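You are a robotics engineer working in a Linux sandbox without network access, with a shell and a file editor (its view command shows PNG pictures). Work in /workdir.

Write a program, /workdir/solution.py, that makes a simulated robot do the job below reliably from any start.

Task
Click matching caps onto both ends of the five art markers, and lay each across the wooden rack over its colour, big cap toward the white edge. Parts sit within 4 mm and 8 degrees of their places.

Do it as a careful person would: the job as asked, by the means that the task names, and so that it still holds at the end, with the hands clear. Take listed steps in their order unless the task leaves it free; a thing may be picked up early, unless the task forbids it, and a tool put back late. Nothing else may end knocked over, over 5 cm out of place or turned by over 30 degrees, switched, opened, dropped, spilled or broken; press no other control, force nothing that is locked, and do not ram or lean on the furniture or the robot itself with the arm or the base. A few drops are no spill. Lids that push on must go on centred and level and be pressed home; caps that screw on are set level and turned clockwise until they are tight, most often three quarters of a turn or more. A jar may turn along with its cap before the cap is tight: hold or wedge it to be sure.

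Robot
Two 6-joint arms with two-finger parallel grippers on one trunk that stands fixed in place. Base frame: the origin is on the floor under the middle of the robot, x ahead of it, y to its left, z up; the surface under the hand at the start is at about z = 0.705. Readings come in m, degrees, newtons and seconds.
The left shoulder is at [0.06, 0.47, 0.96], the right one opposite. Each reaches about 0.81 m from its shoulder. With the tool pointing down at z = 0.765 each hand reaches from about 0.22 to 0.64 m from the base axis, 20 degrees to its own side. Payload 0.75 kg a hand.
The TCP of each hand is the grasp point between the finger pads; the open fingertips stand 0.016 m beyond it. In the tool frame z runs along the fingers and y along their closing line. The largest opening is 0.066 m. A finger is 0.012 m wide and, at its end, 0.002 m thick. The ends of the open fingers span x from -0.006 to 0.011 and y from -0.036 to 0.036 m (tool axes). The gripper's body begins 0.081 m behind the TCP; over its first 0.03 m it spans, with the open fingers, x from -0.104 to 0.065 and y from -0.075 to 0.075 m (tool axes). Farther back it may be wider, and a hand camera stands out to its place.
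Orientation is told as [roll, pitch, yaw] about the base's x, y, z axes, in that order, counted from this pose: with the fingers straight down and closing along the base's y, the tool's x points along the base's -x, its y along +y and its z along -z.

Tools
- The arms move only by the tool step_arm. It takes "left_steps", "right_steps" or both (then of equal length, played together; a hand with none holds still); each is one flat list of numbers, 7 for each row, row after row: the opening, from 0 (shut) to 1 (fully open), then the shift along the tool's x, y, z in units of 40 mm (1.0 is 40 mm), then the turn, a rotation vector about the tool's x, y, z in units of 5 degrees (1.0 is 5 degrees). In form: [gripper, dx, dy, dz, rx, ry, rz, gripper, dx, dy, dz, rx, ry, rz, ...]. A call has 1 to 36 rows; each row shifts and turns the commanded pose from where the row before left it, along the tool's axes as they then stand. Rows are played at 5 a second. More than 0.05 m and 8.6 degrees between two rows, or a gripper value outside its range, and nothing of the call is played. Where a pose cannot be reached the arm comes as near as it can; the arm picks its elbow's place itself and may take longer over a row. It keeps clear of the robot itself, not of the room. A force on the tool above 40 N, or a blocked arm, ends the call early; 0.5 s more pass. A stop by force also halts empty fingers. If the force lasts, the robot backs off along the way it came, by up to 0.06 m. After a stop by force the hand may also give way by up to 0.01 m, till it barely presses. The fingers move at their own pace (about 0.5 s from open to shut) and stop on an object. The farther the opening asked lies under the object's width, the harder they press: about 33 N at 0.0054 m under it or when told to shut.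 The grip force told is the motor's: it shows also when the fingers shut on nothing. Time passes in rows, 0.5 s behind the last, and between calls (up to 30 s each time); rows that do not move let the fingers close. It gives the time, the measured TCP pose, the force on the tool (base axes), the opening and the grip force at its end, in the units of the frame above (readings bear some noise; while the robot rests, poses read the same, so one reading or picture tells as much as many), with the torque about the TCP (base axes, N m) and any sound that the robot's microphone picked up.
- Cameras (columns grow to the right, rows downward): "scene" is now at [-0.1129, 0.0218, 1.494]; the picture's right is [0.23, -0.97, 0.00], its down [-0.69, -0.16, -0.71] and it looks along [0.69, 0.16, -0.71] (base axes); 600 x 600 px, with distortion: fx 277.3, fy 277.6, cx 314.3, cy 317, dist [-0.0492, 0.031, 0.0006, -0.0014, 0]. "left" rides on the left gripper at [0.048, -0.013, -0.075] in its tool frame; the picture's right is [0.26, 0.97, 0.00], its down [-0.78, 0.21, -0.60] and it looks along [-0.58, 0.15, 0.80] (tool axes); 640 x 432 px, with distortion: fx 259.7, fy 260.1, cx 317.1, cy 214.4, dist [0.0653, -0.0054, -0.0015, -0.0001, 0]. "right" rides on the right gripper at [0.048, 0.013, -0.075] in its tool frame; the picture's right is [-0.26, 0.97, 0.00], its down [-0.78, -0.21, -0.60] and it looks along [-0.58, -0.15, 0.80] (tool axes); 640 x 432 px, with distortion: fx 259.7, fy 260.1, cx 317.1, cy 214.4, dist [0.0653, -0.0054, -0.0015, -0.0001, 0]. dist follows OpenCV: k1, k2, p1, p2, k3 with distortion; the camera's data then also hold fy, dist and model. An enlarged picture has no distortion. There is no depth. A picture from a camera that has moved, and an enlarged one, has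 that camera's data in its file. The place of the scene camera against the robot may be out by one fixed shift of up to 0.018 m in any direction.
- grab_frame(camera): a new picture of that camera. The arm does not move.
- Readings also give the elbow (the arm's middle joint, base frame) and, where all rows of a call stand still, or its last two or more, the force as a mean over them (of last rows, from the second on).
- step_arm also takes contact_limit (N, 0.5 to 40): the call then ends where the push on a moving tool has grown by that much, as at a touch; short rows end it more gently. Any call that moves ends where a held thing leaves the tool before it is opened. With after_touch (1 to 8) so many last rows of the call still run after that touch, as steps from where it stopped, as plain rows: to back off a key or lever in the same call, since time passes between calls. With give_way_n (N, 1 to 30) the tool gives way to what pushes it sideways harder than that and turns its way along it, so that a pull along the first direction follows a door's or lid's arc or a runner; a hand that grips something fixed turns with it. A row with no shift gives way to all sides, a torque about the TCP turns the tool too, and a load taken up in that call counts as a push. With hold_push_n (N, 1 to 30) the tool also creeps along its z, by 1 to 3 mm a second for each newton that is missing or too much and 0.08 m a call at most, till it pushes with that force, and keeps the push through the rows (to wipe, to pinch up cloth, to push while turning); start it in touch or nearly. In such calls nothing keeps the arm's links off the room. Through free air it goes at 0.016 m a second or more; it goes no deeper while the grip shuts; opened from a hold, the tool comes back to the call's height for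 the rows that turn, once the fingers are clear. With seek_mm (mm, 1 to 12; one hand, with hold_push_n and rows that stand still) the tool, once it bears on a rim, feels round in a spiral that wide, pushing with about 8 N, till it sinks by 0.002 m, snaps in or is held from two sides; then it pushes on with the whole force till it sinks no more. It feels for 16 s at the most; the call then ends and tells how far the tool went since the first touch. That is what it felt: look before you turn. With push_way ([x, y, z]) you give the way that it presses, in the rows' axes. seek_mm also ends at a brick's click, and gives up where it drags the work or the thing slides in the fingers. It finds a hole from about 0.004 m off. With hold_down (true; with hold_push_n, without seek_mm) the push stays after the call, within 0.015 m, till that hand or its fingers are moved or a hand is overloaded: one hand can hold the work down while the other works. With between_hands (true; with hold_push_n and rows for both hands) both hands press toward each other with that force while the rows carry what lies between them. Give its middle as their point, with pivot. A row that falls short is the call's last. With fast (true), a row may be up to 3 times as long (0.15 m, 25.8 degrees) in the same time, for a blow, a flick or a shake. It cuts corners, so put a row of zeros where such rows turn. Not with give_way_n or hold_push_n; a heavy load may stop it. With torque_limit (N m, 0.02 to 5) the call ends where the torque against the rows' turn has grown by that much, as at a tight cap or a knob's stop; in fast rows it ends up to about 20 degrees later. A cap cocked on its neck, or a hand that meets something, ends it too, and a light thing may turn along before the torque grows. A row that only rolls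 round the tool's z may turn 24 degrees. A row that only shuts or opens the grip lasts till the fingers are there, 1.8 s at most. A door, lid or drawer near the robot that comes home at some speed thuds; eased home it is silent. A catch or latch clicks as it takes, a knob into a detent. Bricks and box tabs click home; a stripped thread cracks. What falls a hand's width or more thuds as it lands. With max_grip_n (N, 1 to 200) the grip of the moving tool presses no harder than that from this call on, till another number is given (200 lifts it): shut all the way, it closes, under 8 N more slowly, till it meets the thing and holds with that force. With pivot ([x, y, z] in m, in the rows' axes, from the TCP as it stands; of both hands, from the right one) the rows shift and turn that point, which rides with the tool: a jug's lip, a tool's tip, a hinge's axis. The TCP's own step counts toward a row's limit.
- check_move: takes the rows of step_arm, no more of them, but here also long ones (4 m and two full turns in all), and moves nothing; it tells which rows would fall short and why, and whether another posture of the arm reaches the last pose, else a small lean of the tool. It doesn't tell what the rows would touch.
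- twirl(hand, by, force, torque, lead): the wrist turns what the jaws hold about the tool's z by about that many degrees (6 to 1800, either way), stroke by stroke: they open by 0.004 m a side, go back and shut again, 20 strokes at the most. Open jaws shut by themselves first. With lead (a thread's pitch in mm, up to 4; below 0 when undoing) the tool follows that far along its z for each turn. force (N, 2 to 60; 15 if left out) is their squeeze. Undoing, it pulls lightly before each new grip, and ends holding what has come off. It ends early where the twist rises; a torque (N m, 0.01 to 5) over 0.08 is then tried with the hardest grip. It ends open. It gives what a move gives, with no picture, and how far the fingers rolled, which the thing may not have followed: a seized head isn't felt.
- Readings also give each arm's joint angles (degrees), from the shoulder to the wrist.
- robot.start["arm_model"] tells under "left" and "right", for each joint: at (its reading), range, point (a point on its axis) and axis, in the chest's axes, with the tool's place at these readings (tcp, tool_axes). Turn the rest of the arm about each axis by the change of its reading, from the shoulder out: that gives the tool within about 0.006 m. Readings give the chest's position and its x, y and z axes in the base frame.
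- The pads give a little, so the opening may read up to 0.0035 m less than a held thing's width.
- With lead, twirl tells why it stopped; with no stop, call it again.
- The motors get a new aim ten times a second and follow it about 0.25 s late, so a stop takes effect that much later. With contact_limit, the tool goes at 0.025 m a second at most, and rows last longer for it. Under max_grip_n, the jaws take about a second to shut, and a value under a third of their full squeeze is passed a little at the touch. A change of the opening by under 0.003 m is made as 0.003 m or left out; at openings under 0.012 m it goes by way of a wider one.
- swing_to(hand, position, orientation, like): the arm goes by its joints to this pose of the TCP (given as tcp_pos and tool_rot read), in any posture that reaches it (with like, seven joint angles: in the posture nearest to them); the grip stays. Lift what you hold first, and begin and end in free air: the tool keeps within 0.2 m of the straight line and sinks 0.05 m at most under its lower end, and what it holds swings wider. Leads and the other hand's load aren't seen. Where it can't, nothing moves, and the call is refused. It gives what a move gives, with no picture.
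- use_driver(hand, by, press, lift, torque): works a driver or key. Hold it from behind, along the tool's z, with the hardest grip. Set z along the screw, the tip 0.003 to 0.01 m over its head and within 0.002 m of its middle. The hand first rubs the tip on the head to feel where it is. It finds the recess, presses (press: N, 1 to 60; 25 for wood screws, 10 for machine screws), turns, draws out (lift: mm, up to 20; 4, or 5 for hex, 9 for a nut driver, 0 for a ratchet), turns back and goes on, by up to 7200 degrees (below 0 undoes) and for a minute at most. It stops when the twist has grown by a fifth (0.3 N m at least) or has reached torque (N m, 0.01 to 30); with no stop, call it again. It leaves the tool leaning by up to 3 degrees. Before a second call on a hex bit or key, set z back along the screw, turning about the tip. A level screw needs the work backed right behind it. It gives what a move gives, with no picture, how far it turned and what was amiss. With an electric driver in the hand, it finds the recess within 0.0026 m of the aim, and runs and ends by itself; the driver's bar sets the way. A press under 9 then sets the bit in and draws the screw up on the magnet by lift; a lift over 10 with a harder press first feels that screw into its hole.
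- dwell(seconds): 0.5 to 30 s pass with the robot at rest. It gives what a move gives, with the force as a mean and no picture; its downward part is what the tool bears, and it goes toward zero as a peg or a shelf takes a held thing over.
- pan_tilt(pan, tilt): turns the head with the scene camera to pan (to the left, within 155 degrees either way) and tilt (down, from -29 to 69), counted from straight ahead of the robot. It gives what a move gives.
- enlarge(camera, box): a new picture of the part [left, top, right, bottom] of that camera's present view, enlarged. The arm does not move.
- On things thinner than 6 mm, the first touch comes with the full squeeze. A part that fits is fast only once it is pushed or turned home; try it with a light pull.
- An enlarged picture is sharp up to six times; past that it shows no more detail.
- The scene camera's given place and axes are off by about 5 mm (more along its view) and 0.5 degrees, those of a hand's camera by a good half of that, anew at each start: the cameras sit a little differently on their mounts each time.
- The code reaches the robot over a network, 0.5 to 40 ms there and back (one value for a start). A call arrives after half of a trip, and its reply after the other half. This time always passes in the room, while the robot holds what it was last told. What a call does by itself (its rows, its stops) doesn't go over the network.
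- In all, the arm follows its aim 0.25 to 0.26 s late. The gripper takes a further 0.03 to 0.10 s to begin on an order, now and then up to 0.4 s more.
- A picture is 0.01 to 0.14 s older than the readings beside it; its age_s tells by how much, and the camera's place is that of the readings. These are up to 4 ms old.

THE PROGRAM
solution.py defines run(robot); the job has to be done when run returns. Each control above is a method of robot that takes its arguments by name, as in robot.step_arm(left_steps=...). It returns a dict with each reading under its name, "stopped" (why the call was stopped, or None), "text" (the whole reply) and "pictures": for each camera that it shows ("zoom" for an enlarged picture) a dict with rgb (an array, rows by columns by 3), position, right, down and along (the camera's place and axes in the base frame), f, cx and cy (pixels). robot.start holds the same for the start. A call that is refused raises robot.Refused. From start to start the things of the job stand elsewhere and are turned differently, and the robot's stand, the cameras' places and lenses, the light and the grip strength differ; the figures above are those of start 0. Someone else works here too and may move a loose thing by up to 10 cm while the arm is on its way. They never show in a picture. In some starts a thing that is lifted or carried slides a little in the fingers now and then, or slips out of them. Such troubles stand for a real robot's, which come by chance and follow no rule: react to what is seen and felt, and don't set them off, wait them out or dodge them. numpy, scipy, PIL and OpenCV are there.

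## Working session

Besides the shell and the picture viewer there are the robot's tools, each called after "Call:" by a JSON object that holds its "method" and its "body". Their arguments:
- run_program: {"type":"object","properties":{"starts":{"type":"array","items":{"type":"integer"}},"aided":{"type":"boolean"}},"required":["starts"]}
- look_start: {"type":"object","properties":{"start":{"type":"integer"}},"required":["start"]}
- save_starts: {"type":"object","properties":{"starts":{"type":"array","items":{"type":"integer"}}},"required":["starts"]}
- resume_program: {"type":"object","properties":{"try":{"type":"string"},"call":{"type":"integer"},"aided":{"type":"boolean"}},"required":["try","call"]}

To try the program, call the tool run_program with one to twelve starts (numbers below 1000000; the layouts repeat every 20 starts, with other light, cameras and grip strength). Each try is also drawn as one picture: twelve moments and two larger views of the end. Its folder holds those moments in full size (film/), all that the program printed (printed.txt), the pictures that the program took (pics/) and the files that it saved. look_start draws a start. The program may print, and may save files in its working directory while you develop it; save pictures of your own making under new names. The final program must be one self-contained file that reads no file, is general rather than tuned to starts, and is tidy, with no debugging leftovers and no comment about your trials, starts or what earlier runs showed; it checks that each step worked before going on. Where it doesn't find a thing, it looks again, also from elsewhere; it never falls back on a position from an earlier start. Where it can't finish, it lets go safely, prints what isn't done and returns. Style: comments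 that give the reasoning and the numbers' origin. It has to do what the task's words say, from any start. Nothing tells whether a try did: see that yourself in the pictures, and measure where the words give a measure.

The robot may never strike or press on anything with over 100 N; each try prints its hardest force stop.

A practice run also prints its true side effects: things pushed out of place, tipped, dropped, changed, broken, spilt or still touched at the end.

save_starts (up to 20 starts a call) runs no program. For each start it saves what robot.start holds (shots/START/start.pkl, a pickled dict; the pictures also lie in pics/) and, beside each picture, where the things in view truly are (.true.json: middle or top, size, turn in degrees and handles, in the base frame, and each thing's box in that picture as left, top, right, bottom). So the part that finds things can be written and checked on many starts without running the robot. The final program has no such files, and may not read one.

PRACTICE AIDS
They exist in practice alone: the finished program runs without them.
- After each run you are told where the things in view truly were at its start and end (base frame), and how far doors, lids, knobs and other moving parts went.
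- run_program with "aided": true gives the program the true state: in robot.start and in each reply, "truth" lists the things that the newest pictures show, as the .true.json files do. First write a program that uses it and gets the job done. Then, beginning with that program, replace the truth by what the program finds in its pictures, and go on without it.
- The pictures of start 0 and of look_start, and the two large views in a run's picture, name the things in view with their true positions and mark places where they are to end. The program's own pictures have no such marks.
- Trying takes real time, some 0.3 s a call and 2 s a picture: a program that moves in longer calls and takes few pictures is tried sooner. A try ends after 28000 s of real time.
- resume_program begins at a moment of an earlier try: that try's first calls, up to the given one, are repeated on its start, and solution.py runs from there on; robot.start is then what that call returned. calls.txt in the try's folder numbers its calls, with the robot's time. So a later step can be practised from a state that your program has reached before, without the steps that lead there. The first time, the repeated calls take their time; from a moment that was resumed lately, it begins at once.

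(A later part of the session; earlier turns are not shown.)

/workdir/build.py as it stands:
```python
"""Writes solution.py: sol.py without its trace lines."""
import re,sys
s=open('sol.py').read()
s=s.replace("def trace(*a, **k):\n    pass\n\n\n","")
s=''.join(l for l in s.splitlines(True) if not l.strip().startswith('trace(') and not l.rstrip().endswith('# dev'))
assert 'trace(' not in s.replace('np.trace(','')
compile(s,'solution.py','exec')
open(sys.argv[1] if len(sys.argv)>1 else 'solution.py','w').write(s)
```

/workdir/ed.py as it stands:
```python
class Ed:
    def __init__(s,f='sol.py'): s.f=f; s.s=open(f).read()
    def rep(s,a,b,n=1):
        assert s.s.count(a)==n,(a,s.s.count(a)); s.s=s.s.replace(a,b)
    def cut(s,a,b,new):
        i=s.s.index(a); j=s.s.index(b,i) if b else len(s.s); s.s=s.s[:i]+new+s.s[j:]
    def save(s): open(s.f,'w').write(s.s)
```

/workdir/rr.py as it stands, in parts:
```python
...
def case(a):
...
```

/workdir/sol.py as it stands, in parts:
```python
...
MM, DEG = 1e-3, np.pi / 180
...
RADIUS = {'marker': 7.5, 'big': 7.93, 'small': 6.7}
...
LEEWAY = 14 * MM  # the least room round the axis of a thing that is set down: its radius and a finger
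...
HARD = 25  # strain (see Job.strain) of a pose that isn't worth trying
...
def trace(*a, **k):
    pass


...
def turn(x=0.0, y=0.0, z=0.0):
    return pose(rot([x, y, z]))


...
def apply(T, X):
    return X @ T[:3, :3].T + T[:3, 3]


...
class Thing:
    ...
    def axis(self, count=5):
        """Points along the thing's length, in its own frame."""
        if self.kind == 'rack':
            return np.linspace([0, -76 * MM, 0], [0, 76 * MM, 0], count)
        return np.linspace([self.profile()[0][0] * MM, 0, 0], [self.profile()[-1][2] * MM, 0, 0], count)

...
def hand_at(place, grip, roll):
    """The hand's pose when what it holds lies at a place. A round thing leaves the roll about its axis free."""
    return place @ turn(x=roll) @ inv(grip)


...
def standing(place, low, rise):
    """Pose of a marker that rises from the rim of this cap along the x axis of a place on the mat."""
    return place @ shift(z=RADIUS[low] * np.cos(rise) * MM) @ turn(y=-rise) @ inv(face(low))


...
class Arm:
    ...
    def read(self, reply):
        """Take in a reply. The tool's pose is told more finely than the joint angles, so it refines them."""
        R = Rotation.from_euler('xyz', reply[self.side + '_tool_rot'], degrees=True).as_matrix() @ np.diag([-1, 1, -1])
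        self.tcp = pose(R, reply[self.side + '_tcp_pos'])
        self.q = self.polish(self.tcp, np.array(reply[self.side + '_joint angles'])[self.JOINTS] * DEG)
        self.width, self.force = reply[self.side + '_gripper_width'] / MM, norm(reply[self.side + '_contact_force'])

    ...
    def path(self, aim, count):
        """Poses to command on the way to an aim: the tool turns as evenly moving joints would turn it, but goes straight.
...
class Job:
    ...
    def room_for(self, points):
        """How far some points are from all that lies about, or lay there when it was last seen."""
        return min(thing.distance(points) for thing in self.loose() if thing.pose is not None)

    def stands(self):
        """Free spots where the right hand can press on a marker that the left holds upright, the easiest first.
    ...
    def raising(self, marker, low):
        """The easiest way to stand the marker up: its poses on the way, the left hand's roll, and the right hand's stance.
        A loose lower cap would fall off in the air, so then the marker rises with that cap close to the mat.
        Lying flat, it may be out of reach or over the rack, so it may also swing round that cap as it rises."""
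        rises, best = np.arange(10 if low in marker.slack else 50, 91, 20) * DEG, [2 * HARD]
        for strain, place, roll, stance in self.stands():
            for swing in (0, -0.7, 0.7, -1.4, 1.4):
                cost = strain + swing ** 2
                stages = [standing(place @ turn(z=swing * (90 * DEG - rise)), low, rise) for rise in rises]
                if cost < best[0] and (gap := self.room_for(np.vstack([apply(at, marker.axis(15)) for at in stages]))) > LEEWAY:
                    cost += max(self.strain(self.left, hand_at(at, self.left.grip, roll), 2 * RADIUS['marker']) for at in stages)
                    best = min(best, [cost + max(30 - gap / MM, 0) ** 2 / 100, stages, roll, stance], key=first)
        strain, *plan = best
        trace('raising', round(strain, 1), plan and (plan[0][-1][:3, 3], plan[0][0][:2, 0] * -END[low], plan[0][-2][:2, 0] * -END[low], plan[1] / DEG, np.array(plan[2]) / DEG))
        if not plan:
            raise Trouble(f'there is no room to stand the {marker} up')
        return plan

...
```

```bash
cd /workdir && cat > e25.py <<'E'
import shutil; shutil.copy('old/sol_e24.py','sol.py')
from ed import Ed
e=Ed()
e.cut('''        rises, best = np.arange(10 if low''','''        trace('raising',''','''        rises, best, plan = np.arange(10 if low in marker.slack else 50, 91, 20) * DEG, 2 * HARD, None
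        for (strain, place, roll, stance), swing in product(self.stands(), (0, -0.7, 0.7, -1.4, 1.4)):
            cost = strain + swing ** 2
            stages = [standing(place @ turn(z=swing * (90 * DEG - rise)), low, rise) for rise in rises]
            if cost < best and (gap := self.room_for(np.vstack([apply(at, marker.axis(15)) for at in stages]))) > LEEWAY:
                cost += max(self.strain(self.left, hand_at(at, self.left.grip, roll), 2 * RADIUS['marker']) for at in stages)
                cost += max(30 - gap / MM, 0) ** 2 / 100
                if cost < best:
                    best, plan = cost, (stages, roll, stance)
''')
e.rep("trace('raising', round(strain, 1),","trace('raising', round(best, 1),")
e.save()
E
python3 e25.py && cp sol.py old/sol_e25.py && python3 build.py && cat > lint.py <<'E'
import ast,sys,re
src=open('solution.py').read(); t=ast.parse(src)
for f in ast.walk(t):
    if isinstance(f,ast.FunctionDef):
        st={n.id for n in ast.walk(f) if isinstance(n,ast.Name) and isinstance(n.ctx,ast.Store)}|{a.arg for a in f.args.args}
        ld={n.id for n in ast.walk(f) if isinstance(n,ast.Name) and isinstance(n.ctx,ast.Load)}
        u=st-ld-{'_','self'}
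        if u: print(f.name,u)
        if len(re.findall(r'\b'+f.name+r'\b',src))<2 and not f.name.startswith('__'): print('unused def',f.name)
for n in t.body:
    if isinstance(n,ast.Assign):
        for x in ast.walk(n):
            if isinstance(x,ast.Name) and isinstance(x.ctx,ast.Store) and len(re.findall(r'\b'+x.id+r'\b',src))<2: print('unused const',x.id)
at={n.attr for n in ast.walk(t) if isinstance(n,ast.Attribute) and isinstance(n.ctx,ast.Store)}-{n.attr for n in ast.walk(t) if isinstance(n,ast.Attribute) and isinstance(n.ctx,ast.Load)}
print('attrs',at, max(map(len,src.splitlines())))
E
python3 lint.py; python3 - <<'E'
import sys; sys.path.insert(0,'/workdir')
import rr
print(rr.case(('049_start515','big',1,1))); print(rr.case(('049_start510','big',0,0)))
E
```

```text
unused def run
attrs set() 127
(15, 1, 1, 2.8, 10, (array([ 0.45, -0.05,  0.79]), array([-0.98, -0.07]), array([-0.24, -0.25]), np.float64(-29.999999999999996), array([ 15., -90.])))
(10, 0, 0, 2.3, 7, (array([ 0.36, -0.09,  0.79]), array([-0.32, -0.56]), array([-0.17, -0.3 ]), np.float64(-29.999999999999996), array([ 15., -90.])))
```

```bash
cd /workdir && cp solution.py old/solution_f4.py && md5sum solution.py
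```

```text
02e110f3398314000f40fc859b618662  solution.py
```

Call:
{"method": "run_program", "body": {"starts": [700,701,702,703,704,705,706,707,708,709]}}

```text
start 700: the program ran to its end; ended at 1278 s after 813 calls; force stops 0; side effects: none; picture: runs/053_start700/film.png
truly, at the start (base frame, m): wooden marker rack middle [0.455, 0.094, 0.726], turned 7.0 degrees; red art marker middle [0.472, 0.295, 0.721], turned 92.0 degrees; yellow art marker middle [0.381, 0.29, 0.721], turned 101.0 degrees; green art marker middle [0.32, 0.275, 0.721], turned 93.0 degrees; blue art marker middle [0.529, 0.28, 0.721], turned 99.0 degrees; purple art marker middle [0.427, 0.27, 0.721], turned 97.0 degrees; big red art marker cap middle [0.42, -0.083, 0.722], turned 101.0 degrees; small red art marker cap middle [0.36, -0.191, 0.721], turned 105.0 degrees; big yellow art marker cap middle [0.314, -0.088, 0.722], turned 90.0 degrees; small yellow art marker cap middle [0.518, -0.195, 0.721], turned 82.0 degrees; big green art marker cap middle [0.523, -0.088, 0.722], turned 105.0 degrees; small green art marker cap middle [0.417, -0.2, 0.721], turned 86.0 degrees; big blue art marker cap middle [0.372, -0.102, 0.722], turned 111.0 degrees; small blue art marker cap middle [0.463, -0.185, 0.721], turned 100.0 degrees; big purple art marker cap middle [0.465, -0.098, 0.722], turned 86.0 degrees; small purple art marker cap middle [0.316, -0.197, 0.721], turned 90.0 degrees
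truly, at the end (base frame, m): wooden marker rack middle [0.455, 0.094, 0.726], turned 7.0 degrees; red art marker middle [0.454, 0.158, 0.738], turned 97.0 degrees; yellow art marker middle [0.459, 0.126, 0.738], turned 170.0 degrees; green art marker middle [0.462, 0.095, 0.738], turned -83.0 degrees; blue art marker middle [0.465, 0.063, 0.738], turned -130.0 degrees; purple art marker middle [0.469, 0.031, 0.738], turned 168.0 degrees; big red art marker cap middle [0.502, 0.164, 0.738], turned 97.0 degrees; small red art marker cap middle [0.379, 0.149, 0.738], turned -83.0 degrees; big yellow art marker cap middle [0.506, 0.132, 0.738], turned 97.0 degrees; small yellow art marker cap middle [0.384, 0.117, 0.738], turned -83.0 degrees; big green art marker cap middle [0.51, 0.1, 0.738], turned 97.0 degrees; small green art marker cap middle [0.388, 0.086, 0.738], turned -83.0 degrees; big blue art marker cap middle [0.513, 0.069, 0.738], turned 97.0 degrees; small blue art marker cap middle [0.391, 0.054, 0.738], turned -83.0 degrees; big purple art marker cap middle [0.517, 0.037, 0.738], turned 97.0 degrees; small purple art marker cap middle [0.395, 0.022, 0.738], turned -83.0 degrees
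red marker: done
yellow marker: done
green marker: done
blue marker: done
purple marker: done

start 701: the program ran to its end; ended at 1132 s after 733 calls; force stops 0; side effects: none; picture: runs/053_start701/film.png
truly, at the start (base frame, m): wooden marker rack middle [0.544, 0.035, 0.726], turned 7.0 degrees; red art marker middle [0.527, 0.222, 0.721], turned 97.0 degrees; yellow art marker middle [0.437, 0.218, 0.721], turned 106.0 degrees; green art marker middle [0.375, 0.203, 0.721], turned 98.0 degrees; blue art marker middle [0.585, 0.207, 0.721], turned 104.0 degrees; purple art marker middle [0.482, 0.198, 0.721], turned 102.0 degrees; big red art marker cap middle [0.473, -0.155, 0.722], turned 107.0 degrees; small red art marker cap middle [0.413, -0.262, 0.721], turned 105.0 degrees; big yellow art marker cap middle [0.367, -0.16, 0.722], turned 96.0 degrees; small yellow art marker cap middle [0.571, -0.268, 0.721], turned 82.0 degrees; big green art marker cap middle [0.576, -0.161, 0.722], turned 110.0 degrees; small green art marker cap middle [0.47, -0.272, 0.721], turned 86.0 degrees; big blue art marker cap middle [0.425, -0.174, 0.722], turned 116.0 degrees; small blue art marker cap middle [0.516, -0.258, 0.721], turned 100.0 degrees; big purple art marker cap middle [0.518, -0.17, 0.722], turned 92.0 degrees; small purple art marker cap middle [0.369, -0.269, 0.721], turned 90.0 degrees
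truly, at the end (base frame, m): wooden marker rack middle [0.544, 0.035, 0.726], turned 7.0 degrees; red art marker middle [0.543, 0.1, 0.738], turned -83.0 degrees; yellow art marker middle [0.547, 0.068, 0.738], turned -112.0 degrees; green art marker middle [0.551, 0.036, 0.738], turned -83.0 degrees; blue art marker middle [0.556, 0.004, 0.738], turned 97.0 degrees; purple art marker middle [0.562, -0.027, 0.738], turned 97.0 degrees; big red art marker cap middle [0.591, 0.106, 0.738], turned 97.0 degrees; small red art marker cap middle [0.469, 0.09, 0.738], turned -83.0 degrees; big yellow art marker cap middle [0.595, 0.074, 0.738], turned 97.0 degrees; small yellow art marker cap middle [0.473, 0.058, 0.738], turned -83.0 degrees; big green art marker cap middle [0.599, 0.042, 0.738], turned 97.0 degrees; small green art marker cap middle [0.477, 0.027, 0.738], turned -83.0 degrees; big blue art marker cap middle [0.604, 0.01, 0.738], turned -83.0 degrees; small blue art marker cap middle [0.482, -0.005, 0.738], turned 97.0 degrees; big purple art marker cap middle [0.609, -0.021, 0.738], turned -83.0 degrees; small purple art marker cap middle [0.487, -0.037, 0.738], turned 97.0 degrees
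red marker: done
yellow marker: done
green marker: done
blue marker: done
purple marker: done

start 702: the program ran to its end; ended at 1114 s after 736 calls; force stops 0; side effects: none; picture: runs/053_start702/film.png
truly, at the start (base frame, m): wooden marker rack middle [0.545, 0.159, 0.726], turned -4.0 degrees; red art marker middle [0.472, 0.345, 0.721], turned 104.0 degrees; yellow art marker middle [0.381, 0.34, 0.721], turned 113.0 degrees; green art marker middle [0.32, 0.325, 0.721], turned 105.0 degrees; blue art marker middle [0.529, 0.33, 0.721], turned 111.0 degrees; purple art marker middle [0.427, 0.32, 0.721], turned 109.0 degrees; big red art marker cap middle [0.42, -0.033, 0.722], turned 116.0 degrees; small red art marker cap middle [0.36, -0.141, 0.721], turned 107.0 degrees; big yellow art marker cap middle [0.314, -0.038, 0.722], turned 106.0 degrees; small yellow art marker cap middle [0.518, -0.145, 0.721], turned 83.0 degrees; big green art marker cap middle [0.523, -0.038, 0.722], turned 118.0 degrees; small green art marker cap middle [0.417, -0.15, 0.721], turned 88.0 degrees; big blue art marker cap middle [0.372, -0.052, 0.722], turned 124.0 degrees; small blue art marker cap middle [0.463, -0.135, 0.721], turned 102.0 degrees; big purple art marker cap middle [0.465, -0.048, 0.722], turned 102.0 degrees; small purple art marker cap middle [0.316, -0.147, 0.721], turned 92.0 degrees
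truly, at the end (base frame, m): wooden marker rack middle [0.548, 0.157, 0.726], turned -4.0 degrees; red art marker middle [0.559, 0.22, 0.738], turned -94.0 degrees; yellow art marker middle [0.557, 0.188, 0.738], turned -94.0 degrees; green art marker middle [0.555, 0.156, 0.738], turned -178.0 degrees; blue art marker middle [0.552, 0.124, 0.738], turned -94.0 degrees; purple art marker middle [0.55, 0.093, 0.738], turned 156.0 degrees; big red art marker cap middle [0.607, 0.217, 0.738], turned 86.0 degrees; small red art marker cap middle [0.484, 0.226, 0.738], turned -94.0 degrees; big yellow art marker cap middle [0.605, 0.185, 0.738], turned 86.0 degrees; small yellow art marker cap middle [0.483, 0.194, 0.738], turned -94.0 degrees; big green art marker cap middle [0.603, 0.153, 0.738], turned 86.0 degrees; small green art marker cap middle [0.48, 0.162, 0.738], turned -94.0 degrees; big blue art marker cap middle [0.6, 0.121, 0.738], turned 86.0 degrees; small blue art marker cap middle [0.477, 0.13, 0.738], turned -94.0 degrees; big purple art marker cap middle [0.598, 0.089, 0.738], turned 86.0 degrees; small purple art marker cap middle [0.475, 0.098, 0.738], turned -94.0 degrees
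red marker: done
yellow marker: done
green marker: done
blue marker: done
purple marker: done

start 703: the program ran to its end; ended at 1037 s after 707 calls; force stops 0; side effects: none; picture: runs/053_start703/film.png
truly, at the start (base frame, m): wooden marker rack middle [0.33, 0.159, 0.726], turned 23.0 degrees; red art marker middle [0.473, 0.365, 0.721], turned 74.0 degrees; yellow art marker middle [0.383, 0.362, 0.721], turned 83.0 degrees; green art marker middle [0.321, 0.347, 0.721], turned 75.0 degrees; blue art marker middle [0.531, 0.35, 0.721], turned 81.0 degrees; purple art marker middle [0.428, 0.341, 0.721], turned 79.0 degrees; big red art marker cap middle [0.417, -0.012, 0.722], turned 79.0 degrees; small red art marker cap middle [0.356, -0.119, 0.721], turned 103.0 degrees; big yellow art marker cap middle [0.311, -0.016, 0.722], turned 69.0 degrees; small yellow art marker cap middle [0.514, -0.125, 0.721], turned 80.0 degrees; big green art marker cap middle [0.52, -0.018, 0.722], turned 82.0 degrees; small green art marker cap middle [0.413, -0.129, 0.721], turned 84.0 degrees; big blue art marker cap middle [0.369, -0.031, 0.722], turned 89.0 degrees; small blue art marker cap middle [0.46, -0.115, 0.721], turned 98.0 degrees; big purple art marker cap middle [0.462, -0.027, 0.722], turned 65.0 degrees; small purple art marker cap middle [0.312, -0.125, 0.721], turned 88.0 degrees
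truly, at the end (base frame, m): wooden marker rack middle [0.33, 0.159, 0.726], turned 23.0 degrees; red art marker middle [0.313, 0.221, 0.738], turned 114.0 degrees; yellow art marker middle [0.325, 0.191, 0.738], turned -67.0 degrees; green art marker middle [0.336, 0.161, 0.738], turned -67.0 degrees; blue art marker middle [0.349, 0.132, 0.738], turned -67.0 degrees; purple art marker middle [0.362, 0.103, 0.738], turned -93.0 degrees; big red art marker cap middle [0.357, 0.24, 0.738], turned 113.0 degrees; small red art marker cap middle [0.244, 0.192, 0.738], turned -67.0 degrees; big yellow art marker cap middle [0.369, 0.21, 0.738], turned 113.0 degrees; small yellow art marker cap middle [0.255, 0.162, 0.738], turned -67.0 degrees; big green art marker cap middle [0.381, 0.18, 0.738], turned 113.0 degrees; small green art marker cap middle [0.267, 0.132, 0.738], turned -67.0 degrees; big blue art marker cap middle [0.393, 0.15, 0.738], turned 113.0 degrees; small blue art marker cap middle [0.28, 0.103, 0.738], turned -67.0 degrees; big purple art marker cap middle [0.407, 0.121, 0.738], turned 113.0 degrees; small purple art marker cap middle [0.293, 0.074, 0.738], turned -67.0 degrees
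red marker: done
yellow marker: done
green marker: done
blue marker: done
purple marker: done

start 704: the program ran to its end; ended at 1091 s after 720 calls; force stops 0; side effects: none; picture: runs/053_start704/film.png
truly, at the start (base frame, m): wooden marker rack middle [0.491, 0.025, 0.726], turned 84.0 degrees; red art marker middle [0.52, 0.266, 0.721], turned 90.0 degrees; yellow art marker middle [0.429, 0.262, 0.721], turned 100.0 degrees; green art marker middle [0.368, 0.247, 0.721], turned 91.0 degrees; blue art marker middle [0.577, 0.251, 0.721], turned 98.0 degrees; purple art marker middle [0.475, 0.241, 0.721], turned 96.0 degrees; big red art marker cap middle [0.466, -0.111, 0.722], turned 99.0 degrees; small red art marker cap middle [0.406, -0.219, 0.721], turned 105.0 degrees; big yellow art marker cap middle [0.36, -0.116, 0.722], turned 88.0 degrees; small yellow art marker cap middle [0.564, -0.224, 0.721], turned 82.0 degrees; big green art marker cap middle [0.569, -0.117, 0.722], turned 103.0 degrees; small green art marker cap middle [0.463, -0.229, 0.721], turned 86.0 degrees; big blue art marker cap middle [0.418, -0.131, 0.722], turned 109.0 degrees; small blue art marker cap middle [0.509, -0.214, 0.721], turned 100.0 degrees; big purple art marker cap middle [0.511, -0.126, 0.722], turned 84.0 degrees; small purple art marker cap middle [0.362, -0.225, 0.721], turned 90.0 degrees
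truly, at the end (base frame, m): wooden marker rack middle [0.491, 0.025, 0.726], turned 84.0 degrees; red art marker middle [0.429, 0.04, 0.738], turned -7.0 degrees; yellow art marker middle [0.46, 0.035, 0.738], turned -6.0 degrees; green art marker middle [0.492, 0.031, 0.738], turned -6.0 degrees; blue art marker middle [0.524, 0.028, 0.738], turned 174.0 degrees; purple art marker middle [0.556, 0.024, 0.738], turned 174.0 degrees; big red art marker cap middle [0.434, 0.088, 0.738], turned 174.0 degrees; small red art marker cap middle [0.421, -0.035, 0.738], turned -6.0 degrees; big yellow art marker cap middle [0.465, 0.083, 0.738], turned 174.0 degrees; small yellow art marker cap middle [0.452, -0.04, 0.738], turned -6.0 degrees; big green art marker cap middle [0.497, 0.079, 0.738], turned 174.0 degrees; small green art marker cap middle [0.484, -0.043, 0.738], turned -6.0 degrees; big blue art marker cap middle [0.529, 0.075, 0.738], turned -6.0 degrees; small blue art marker cap middle [0.516, -0.047, 0.738], turned -6.0 degrees; big purple art marker cap middle [0.561, 0.072, 0.738], turned 174.0 degrees; small purple art marker cap middle [0.548, -0.05, 0.738], turned -6.0 degrees
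red marker: done
yellow marker: done
green marker: done
blue marker: done
purple marker: done

start 705: the program ran to its end; ended at 1134 s after 754 calls; force stops 0; side effects: none; picture: runs/053_start705/film.png
truly, at the start (base frame, m): wooden marker rack middle [0.564, 0.073, 0.727], turned -74.0 degrees; red art marker middle [0.472, 0.345, 0.721], turned 92.0 degrees; yellow art marker middle [0.381, 0.34, 0.721], turned 101.0 degrees; green art marker middle [0.32, 0.325, 0.721], turned 93.0 degrees; blue art marker middle [0.529, 0.33, 0.721], turned 99.0 degrees; purple art marker middle [0.427, 0.32, 0.721], turned 97.0 degrees; big red art marker cap middle [0.42, -0.033, 0.722], turned 101.0 degrees; small red art marker cap middle [0.36, -0.141, 0.721], turned 105.0 degrees; big yellow art marker cap middle [0.314, -0.038, 0.722], turned 90.0 degrees; small yellow art marker cap middle [0.518, -0.145, 0.721], turned 82.0 degrees; big green art marker cap middle [0.523, -0.038, 0.722], turned 104.0 degrees; small green art marker cap middle [0.417, -0.15, 0.721], turned 86.0 degrees; big blue art marker cap middle [0.372, -0.052, 0.722], turned 110.0 degrees; small blue art marker cap middle [0.463, -0.135, 0.721], turned 100.0 degrees; big purple art marker cap middle [0.465, -0.048, 0.722], turned 86.0 degrees; small purple art marker cap middle [0.316, -0.147, 0.721], turned 90.0 degrees
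truly, at the end (base frame, m): wooden marker rack middle [0.564, 0.073, 0.727], turned -75.0 degrees; red art marker middle [0.627, 0.085, 0.739], turned 12.0 degrees; yellow art marker middle [0.596, 0.076, 0.739], turned 12.0 degrees; green art marker middle [0.566, 0.066, 0.739], turned 9.0 degrees; blue art marker middle [0.535, 0.058, 0.739], turned -75.0 degrees; purple art marker middle [0.504, 0.05, 0.739], turned 0.0 degrees; big red art marker cap middle [0.64, 0.039, 0.74], turned 16.0 degrees; small red art marker cap middle [0.607, 0.158, 0.737], turned -164.0 degrees; big yellow art marker cap middle [0.609, 0.03, 0.74], turned 16.0 degrees; small yellow art marker cap middle [0.576, 0.148, 0.737], turned -164.0 degrees; big green art marker cap middle [0.579, 0.02, 0.74], turned 16.0 degrees; small green art marker cap middle [0.546, 0.139, 0.738], turned -164.0 degrees; big blue art marker cap middle [0.548, 0.012, 0.74], turned 16.0 degrees; small blue art marker cap middle [0.515, 0.131, 0.737], turned -165.0 degrees; big purple art marker cap middle [0.517, 0.004, 0.74], turned 16.0 degrees; small purple art marker cap middle [0.484, 0.122, 0.737], turned -164.0 degrees
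red marker: done
yellow marker: done
green marker: done
blue marker: done
purple marker: done

start 706: the program ran to its end; ended at 1110 s after 739 calls; force stops 0; side effects: none; picture: runs/053_start706/film.png
truly, at the start (base frame, m): wooden marker rack middle [0.504, 0.038, 0.726], turned 96.0 degrees; red art marker middle [0.422, 0.295, 0.721], turned 90.0 degrees; yellow art marker middle [0.331, 0.29, 0.721], turned 100.0 degrees; green art marker middle [0.27, 0.275, 0.721], turned 91.0 degrees; blue art marker middle [0.479, 0.28, 0.721], turned 97.0 degrees; purple art marker middle [0.377, 0.27, 0.721], turned 95.0 degrees; big red art marker cap middle [0.37, -0.083, 0.722], turned 99.0 degrees; small red art marker cap middle [0.31, -0.191, 0.721], turned 105.0 degrees; big yellow art marker cap middle [0.264, -0.088, 0.722], turned 88.0 degrees; small yellow art marker cap middle [0.468, -0.195, 0.721], turned 82.0 degrees; big green art marker cap middle [0.472, -0.088, 0.722], turned 102.0 degrees; small green art marker cap middle [0.367, -0.2, 0.721], turned 86.0 degrees; big blue art marker cap middle [0.322, -0.103, 0.722], turned 109.0 degrees; small blue art marker cap middle [0.413, -0.185, 0.721], turned 100.0 degrees; big purple art marker cap middle [0.415, -0.098, 0.722], turned 84.0 degrees; small purple art marker cap middle [0.266, -0.197, 0.721], turned 90.0 degrees
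truly, at the end (base frame, m): wooden marker rack middle [0.504, 0.038, 0.726], turned 96.0 degrees; red art marker middle [0.44, 0.037, 0.738], turned 5.0 degrees; yellow art marker middle [0.472, 0.041, 0.738], turned 6.0 degrees; green art marker middle [0.504, 0.046, 0.738], turned 6.0 degrees; blue art marker middle [0.536, 0.048, 0.738], turned 6.0 degrees; purple art marker middle [0.567, 0.051, 0.738], turned 6.0 degrees; big red art marker cap middle [0.435, 0.085, 0.738], turned -174.0 degrees; small red art marker cap middle [0.448, -0.037, 0.738], turned 6.0 degrees; big yellow art marker cap middle [0.467, 0.089, 0.738], turned -174.0 degrees; small yellow art marker cap middle [0.479, -0.033, 0.738], turned 6.0 degrees; big green art marker cap middle [0.499, 0.093, 0.738], turned -174.0 degrees; small green art marker cap middle [0.511, -0.029, 0.738], turned 6.0 degrees; big blue art marker cap middle [0.531, 0.095, 0.738], turned -174.0 degrees; small blue art marker cap middle [0.543, -0.027, 0.738], turned 6.0 degrees; big purple art marker cap middle [0.563, 0.099, 0.738], turned -174.0 degrees; small purple art marker cap middle [0.575, -0.023, 0.738], turned 6.0 degrees
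red marker: done
yellow marker: done
green marker: done
blue marker: done
purple marker: done

start 707: the program ran to its end; ended at 1066 s after 717 calls; force stops 0; side effects: none; picture: runs/053_start707/film.png
truly, at the start (base frame, m): wooden marker rack middle [0.341, 0.086, 0.726], turned -162.0 degrees; red art marker middle [0.466, 0.318, 0.721], turned 78.0 degrees; yellow art marker middle [0.376, 0.312, 0.721], turned 87.0 degrees; green art marker middle [0.315, 0.296, 0.721], turned 79.0 degrees; blue art marker middle [0.524, 0.304, 0.721], turned 85.0 degrees; purple art marker middle [0.422, 0.292, 0.721], turned 83.0 degrees; big red art marker cap middle [0.419, -0.061, 0.722], turned 83.0 degrees; small red art marker cap middle [0.361, -0.169, 0.721], turned 105.0 degrees; big yellow art marker cap middle [0.313, -0.067, 0.722], turned 73.0 degrees; small yellow art marker cap middle [0.519, -0.172, 0.721], turned 81.0 degrees; big green art marker cap middle [0.522, -0.064, 0.722], turned 86.0 degrees; small green art marker cap middle [0.418, -0.178, 0.721], turned 85.0 degrees; big blue art marker cap middle [0.372, -0.081, 0.722], turned 93.0 degrees; small blue art marker cap middle [0.464, -0.163, 0.721], turned 100.0 degrees; big purple art marker cap middle [0.464, -0.075, 0.722], turned 69.0 degrees; small purple art marker cap middle [0.317, -0.176, 0.721], turned 89.0 degrees
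truly, at the end (base frame, m): wooden marker rack middle [0.342, 0.086, 0.726], turned -162.0 degrees; red art marker middle [0.354, 0.023, 0.738], turned -11.0 degrees; yellow art marker middle [0.345, 0.054, 0.738], turned 97.0 degrees; green art marker middle [0.335, 0.084, 0.738], turned 108.0 degrees; blue art marker middle [0.326, 0.114, 0.738], turned -72.0 degrees; purple art marker middle [0.316, 0.145, 0.738], turned -72.0 degrees; big red art marker cap middle [0.308, 0.008, 0.738], turned -72.0 degrees; small red art marker cap middle [0.426, 0.046, 0.738], turned 108.0 degrees; big yellow art marker cap middle [0.299, 0.039, 0.738], turned -72.0 degrees; small yellow art marker cap middle [0.416, 0.077, 0.738], turned 108.0 degrees; big green art marker cap middle [0.29, 0.069, 0.738], turned -72.0 degrees; small green art marker cap middle [0.407, 0.107, 0.738], turned 108.0 degrees; big blue art marker cap middle [0.28, 0.1, 0.738], turned -72.0 degrees; small blue art marker cap middle [0.397, 0.138, 0.738], turned 108.0 degrees; big purple art marker cap middle [0.27, 0.13, 0.738], turned -72.0 degrees; small purple art marker cap middle [0.387, 0.168, 0.738], turned 108.0 degrees
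red marker: done
yellow marker: done
green marker: done
blue marker: done
purple marker: done

start 708: the program ran to its end; ended at 1336 s after 864 calls; force stops 0; side effects: none; picture: runs/053_start708/film.png
truly, at the start (base frame, m): wooden marker rack middle [0.523, 0.006, 0.726], turned -41.0 degrees; red art marker middle [0.472, 0.245, 0.721], turned 101.0 degrees; yellow art marker middle [0.381, 0.24, 0.721], turned 110.0 degrees; green art marker middle [0.32, 0.225, 0.721], turned 102.0 degrees; blue art marker middle [0.529, 0.23, 0.721], turned 108.0 degrees; purple art marker middle [0.427, 0.22, 0.721], turned 106.0 degrees; big red art marker cap middle [0.42, -0.133, 0.722], turned 112.0 degrees; small red art marker cap middle [0.36, -0.241, 0.721], turned 106.0 degrees; big yellow art marker cap middle [0.314, -0.138, 0.722], turned 102.0 degrees; small yellow art marker cap middle [0.518, -0.245, 0.721], turned 83.0 degrees; big green art marker cap middle [0.522, -0.138, 0.722], turned 115.0 degrees; small green art marker cap middle [0.417, -0.25, 0.721], turned 87.0 degrees; big blue art marker cap middle [0.372, -0.153, 0.722], turned 120.0 degrees; small blue art marker cap middle [0.463, -0.235, 0.721], turned 101.0 degrees; big purple art marker cap middle [0.465, -0.148, 0.722], turned 98.0 degrees; small purple art marker cap middle [0.316, -0.247, 0.721], turned 91.0 degrees
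truly, at the end (base frame, m): wooden marker rack middle [0.524, 0.006, 0.726], turned -41.0 degrees; red art marker middle [0.573, 0.049, 0.738], turned -133.0 degrees; yellow art marker middle [0.551, 0.025, 0.738], turned 49.0 degrees; green art marker middle [0.529, 0.002, 0.738], turned -144.0 degrees; blue art marker middle [0.51, -0.024, 0.738], turned -133.0 degrees; purple art marker middle [0.488, -0.047, 0.738], turned -133.0 degrees; big red art marker cap middle [0.609, 0.017, 0.738], turned 49.0 degrees; small red art marker cap middle [0.516, 0.098, 0.738], turned -131.0 degrees; big yellow art marker cap middle [0.587, -0.006, 0.738], turned 49.0 degrees; small yellow art marker cap middle [0.494, 0.074, 0.738], turned -131.0 degrees; big green art marker cap middle [0.565, -0.03, 0.738], turned 49.0 degrees; small green art marker cap middle [0.472, 0.051, 0.738], turned -131.0 degrees; big blue art marker cap middle [0.546, -0.056, 0.738], turned 49.0 degrees; small blue art marker cap middle [0.453, 0.025, 0.738], turned -131.0 degrees; big purple art marker cap middle [0.524, -0.079, 0.738], turned 49.0 degrees; small purple art marker cap middle [0.431, 0.002, 0.738], turned -131.0 degrees
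red marker: done
yellow marker: done
green marker: done
blue marker: done
purple marker: done

start 709: the program ran to its end; ended at 1105 s after 745 calls; force stops 0; side effects: none; picture: runs/053_start709/film.png
truly, at the start (base frame, m): wooden marker rack middle [0.527, 0.07, 0.725], turned 78.0 degrees; red art marker middle [0.422, 0.245, 0.721], turned 106.0 degrees; yellow art marker middle [0.331, 0.24, 0.721], turned 115.0 degrees; green art marker middle [0.27, 0.225, 0.721], turned 107.0 degrees; blue art marker middle [0.479, 0.23, 0.721], turned 113.0 degrees; purple art marker middle [0.377, 0.22, 0.721], turned 111.0 degrees; big red art marker cap middle [0.37, -0.133, 0.722], turned 118.0 degrees; small red art marker cap middle [0.31, -0.241, 0.721], turned 107.0 degrees; big yellow art marker cap middle [0.264, -0.138, 0.722], turned 108.0 degrees; small yellow art marker cap middle [0.468, -0.245, 0.721], turned 84.0 degrees; big green art marker cap middle [0.473, -0.138, 0.722], turned 121.0 degrees; small green art marker cap middle [0.367, -0.25, 0.721], turned 88.0 degrees; big blue art marker cap middle [0.322, -0.152, 0.722], turned 126.0 degrees; small blue art marker cap middle [0.413, -0.235, 0.721], turned 102.0 degrees; big purple art marker cap middle [0.415, -0.148, 0.722], turned 104.0 degrees; small purple art marker cap middle [0.266, -0.247, 0.721], turned 92.0 degrees
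truly, at the end (base frame, m): wooden marker rack middle [0.527, 0.07, 0.725], turned 78.0 degrees; red art marker middle [0.468, 0.091, 0.743], turned -180.0 degrees; yellow art marker middle [0.499, 0.083, 0.74], turned -15.0 degrees; green art marker middle [0.53, 0.078, 0.737], turned 180.0 degrees; blue art marker middle [0.561, 0.071, 0.734], turned -15.0 degrees; purple art marker middle [0.593, 0.065, 0.731], turned 169.0 degrees; big red art marker cap middle [0.477, 0.138, 0.742], turned 168.0 degrees; small red art marker cap middle [0.453, 0.018, 0.744], turned -12.0 degrees; big yellow art marker cap middle [0.508, 0.13, 0.739], turned 168.0 degrees; small yellow art marker cap middle [0.484, 0.01, 0.741], turned -11.0 degrees; big green art marker cap middle [0.54, 0.125, 0.736], turned 168.0 degrees; small green art marker cap middle [0.515, 0.004, 0.738], turned -12.0 degrees; big blue art marker cap middle [0.571, 0.118, 0.733], turned 169.0 degrees; small blue art marker cap middle [0.546, -0.002, 0.735], turned -11.0 degrees; big purple art marker cap middle [0.602, 0.112, 0.73], turned 164.0 degrees; small purple art marker cap middle [0.577, -0.008, 0.733], turned -17.0 degrees
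red marker: done
yellow marker: done
green marker: done
blue marker: done
purple marker: done
```

```bash
cd /workdir && ls runs/053_start709 runs/053_start709/film | head -40; grep -l "truly" -r runs/053_start709 2>/dev/null
```

```text
runs/053_start709:
calls.txt
film
film.png
pics
printed.txt
solution.py

runs/053_start709/film:
00_0s.png
01_47s.png
02_87s.png
03_116s.png
04_173s.png
05_243s.png
06_350s.png
07_489s.png
08_683s.png
09_803s.png
10_944s.png
11_1105s.png
runs/053_start709/solution.py
```

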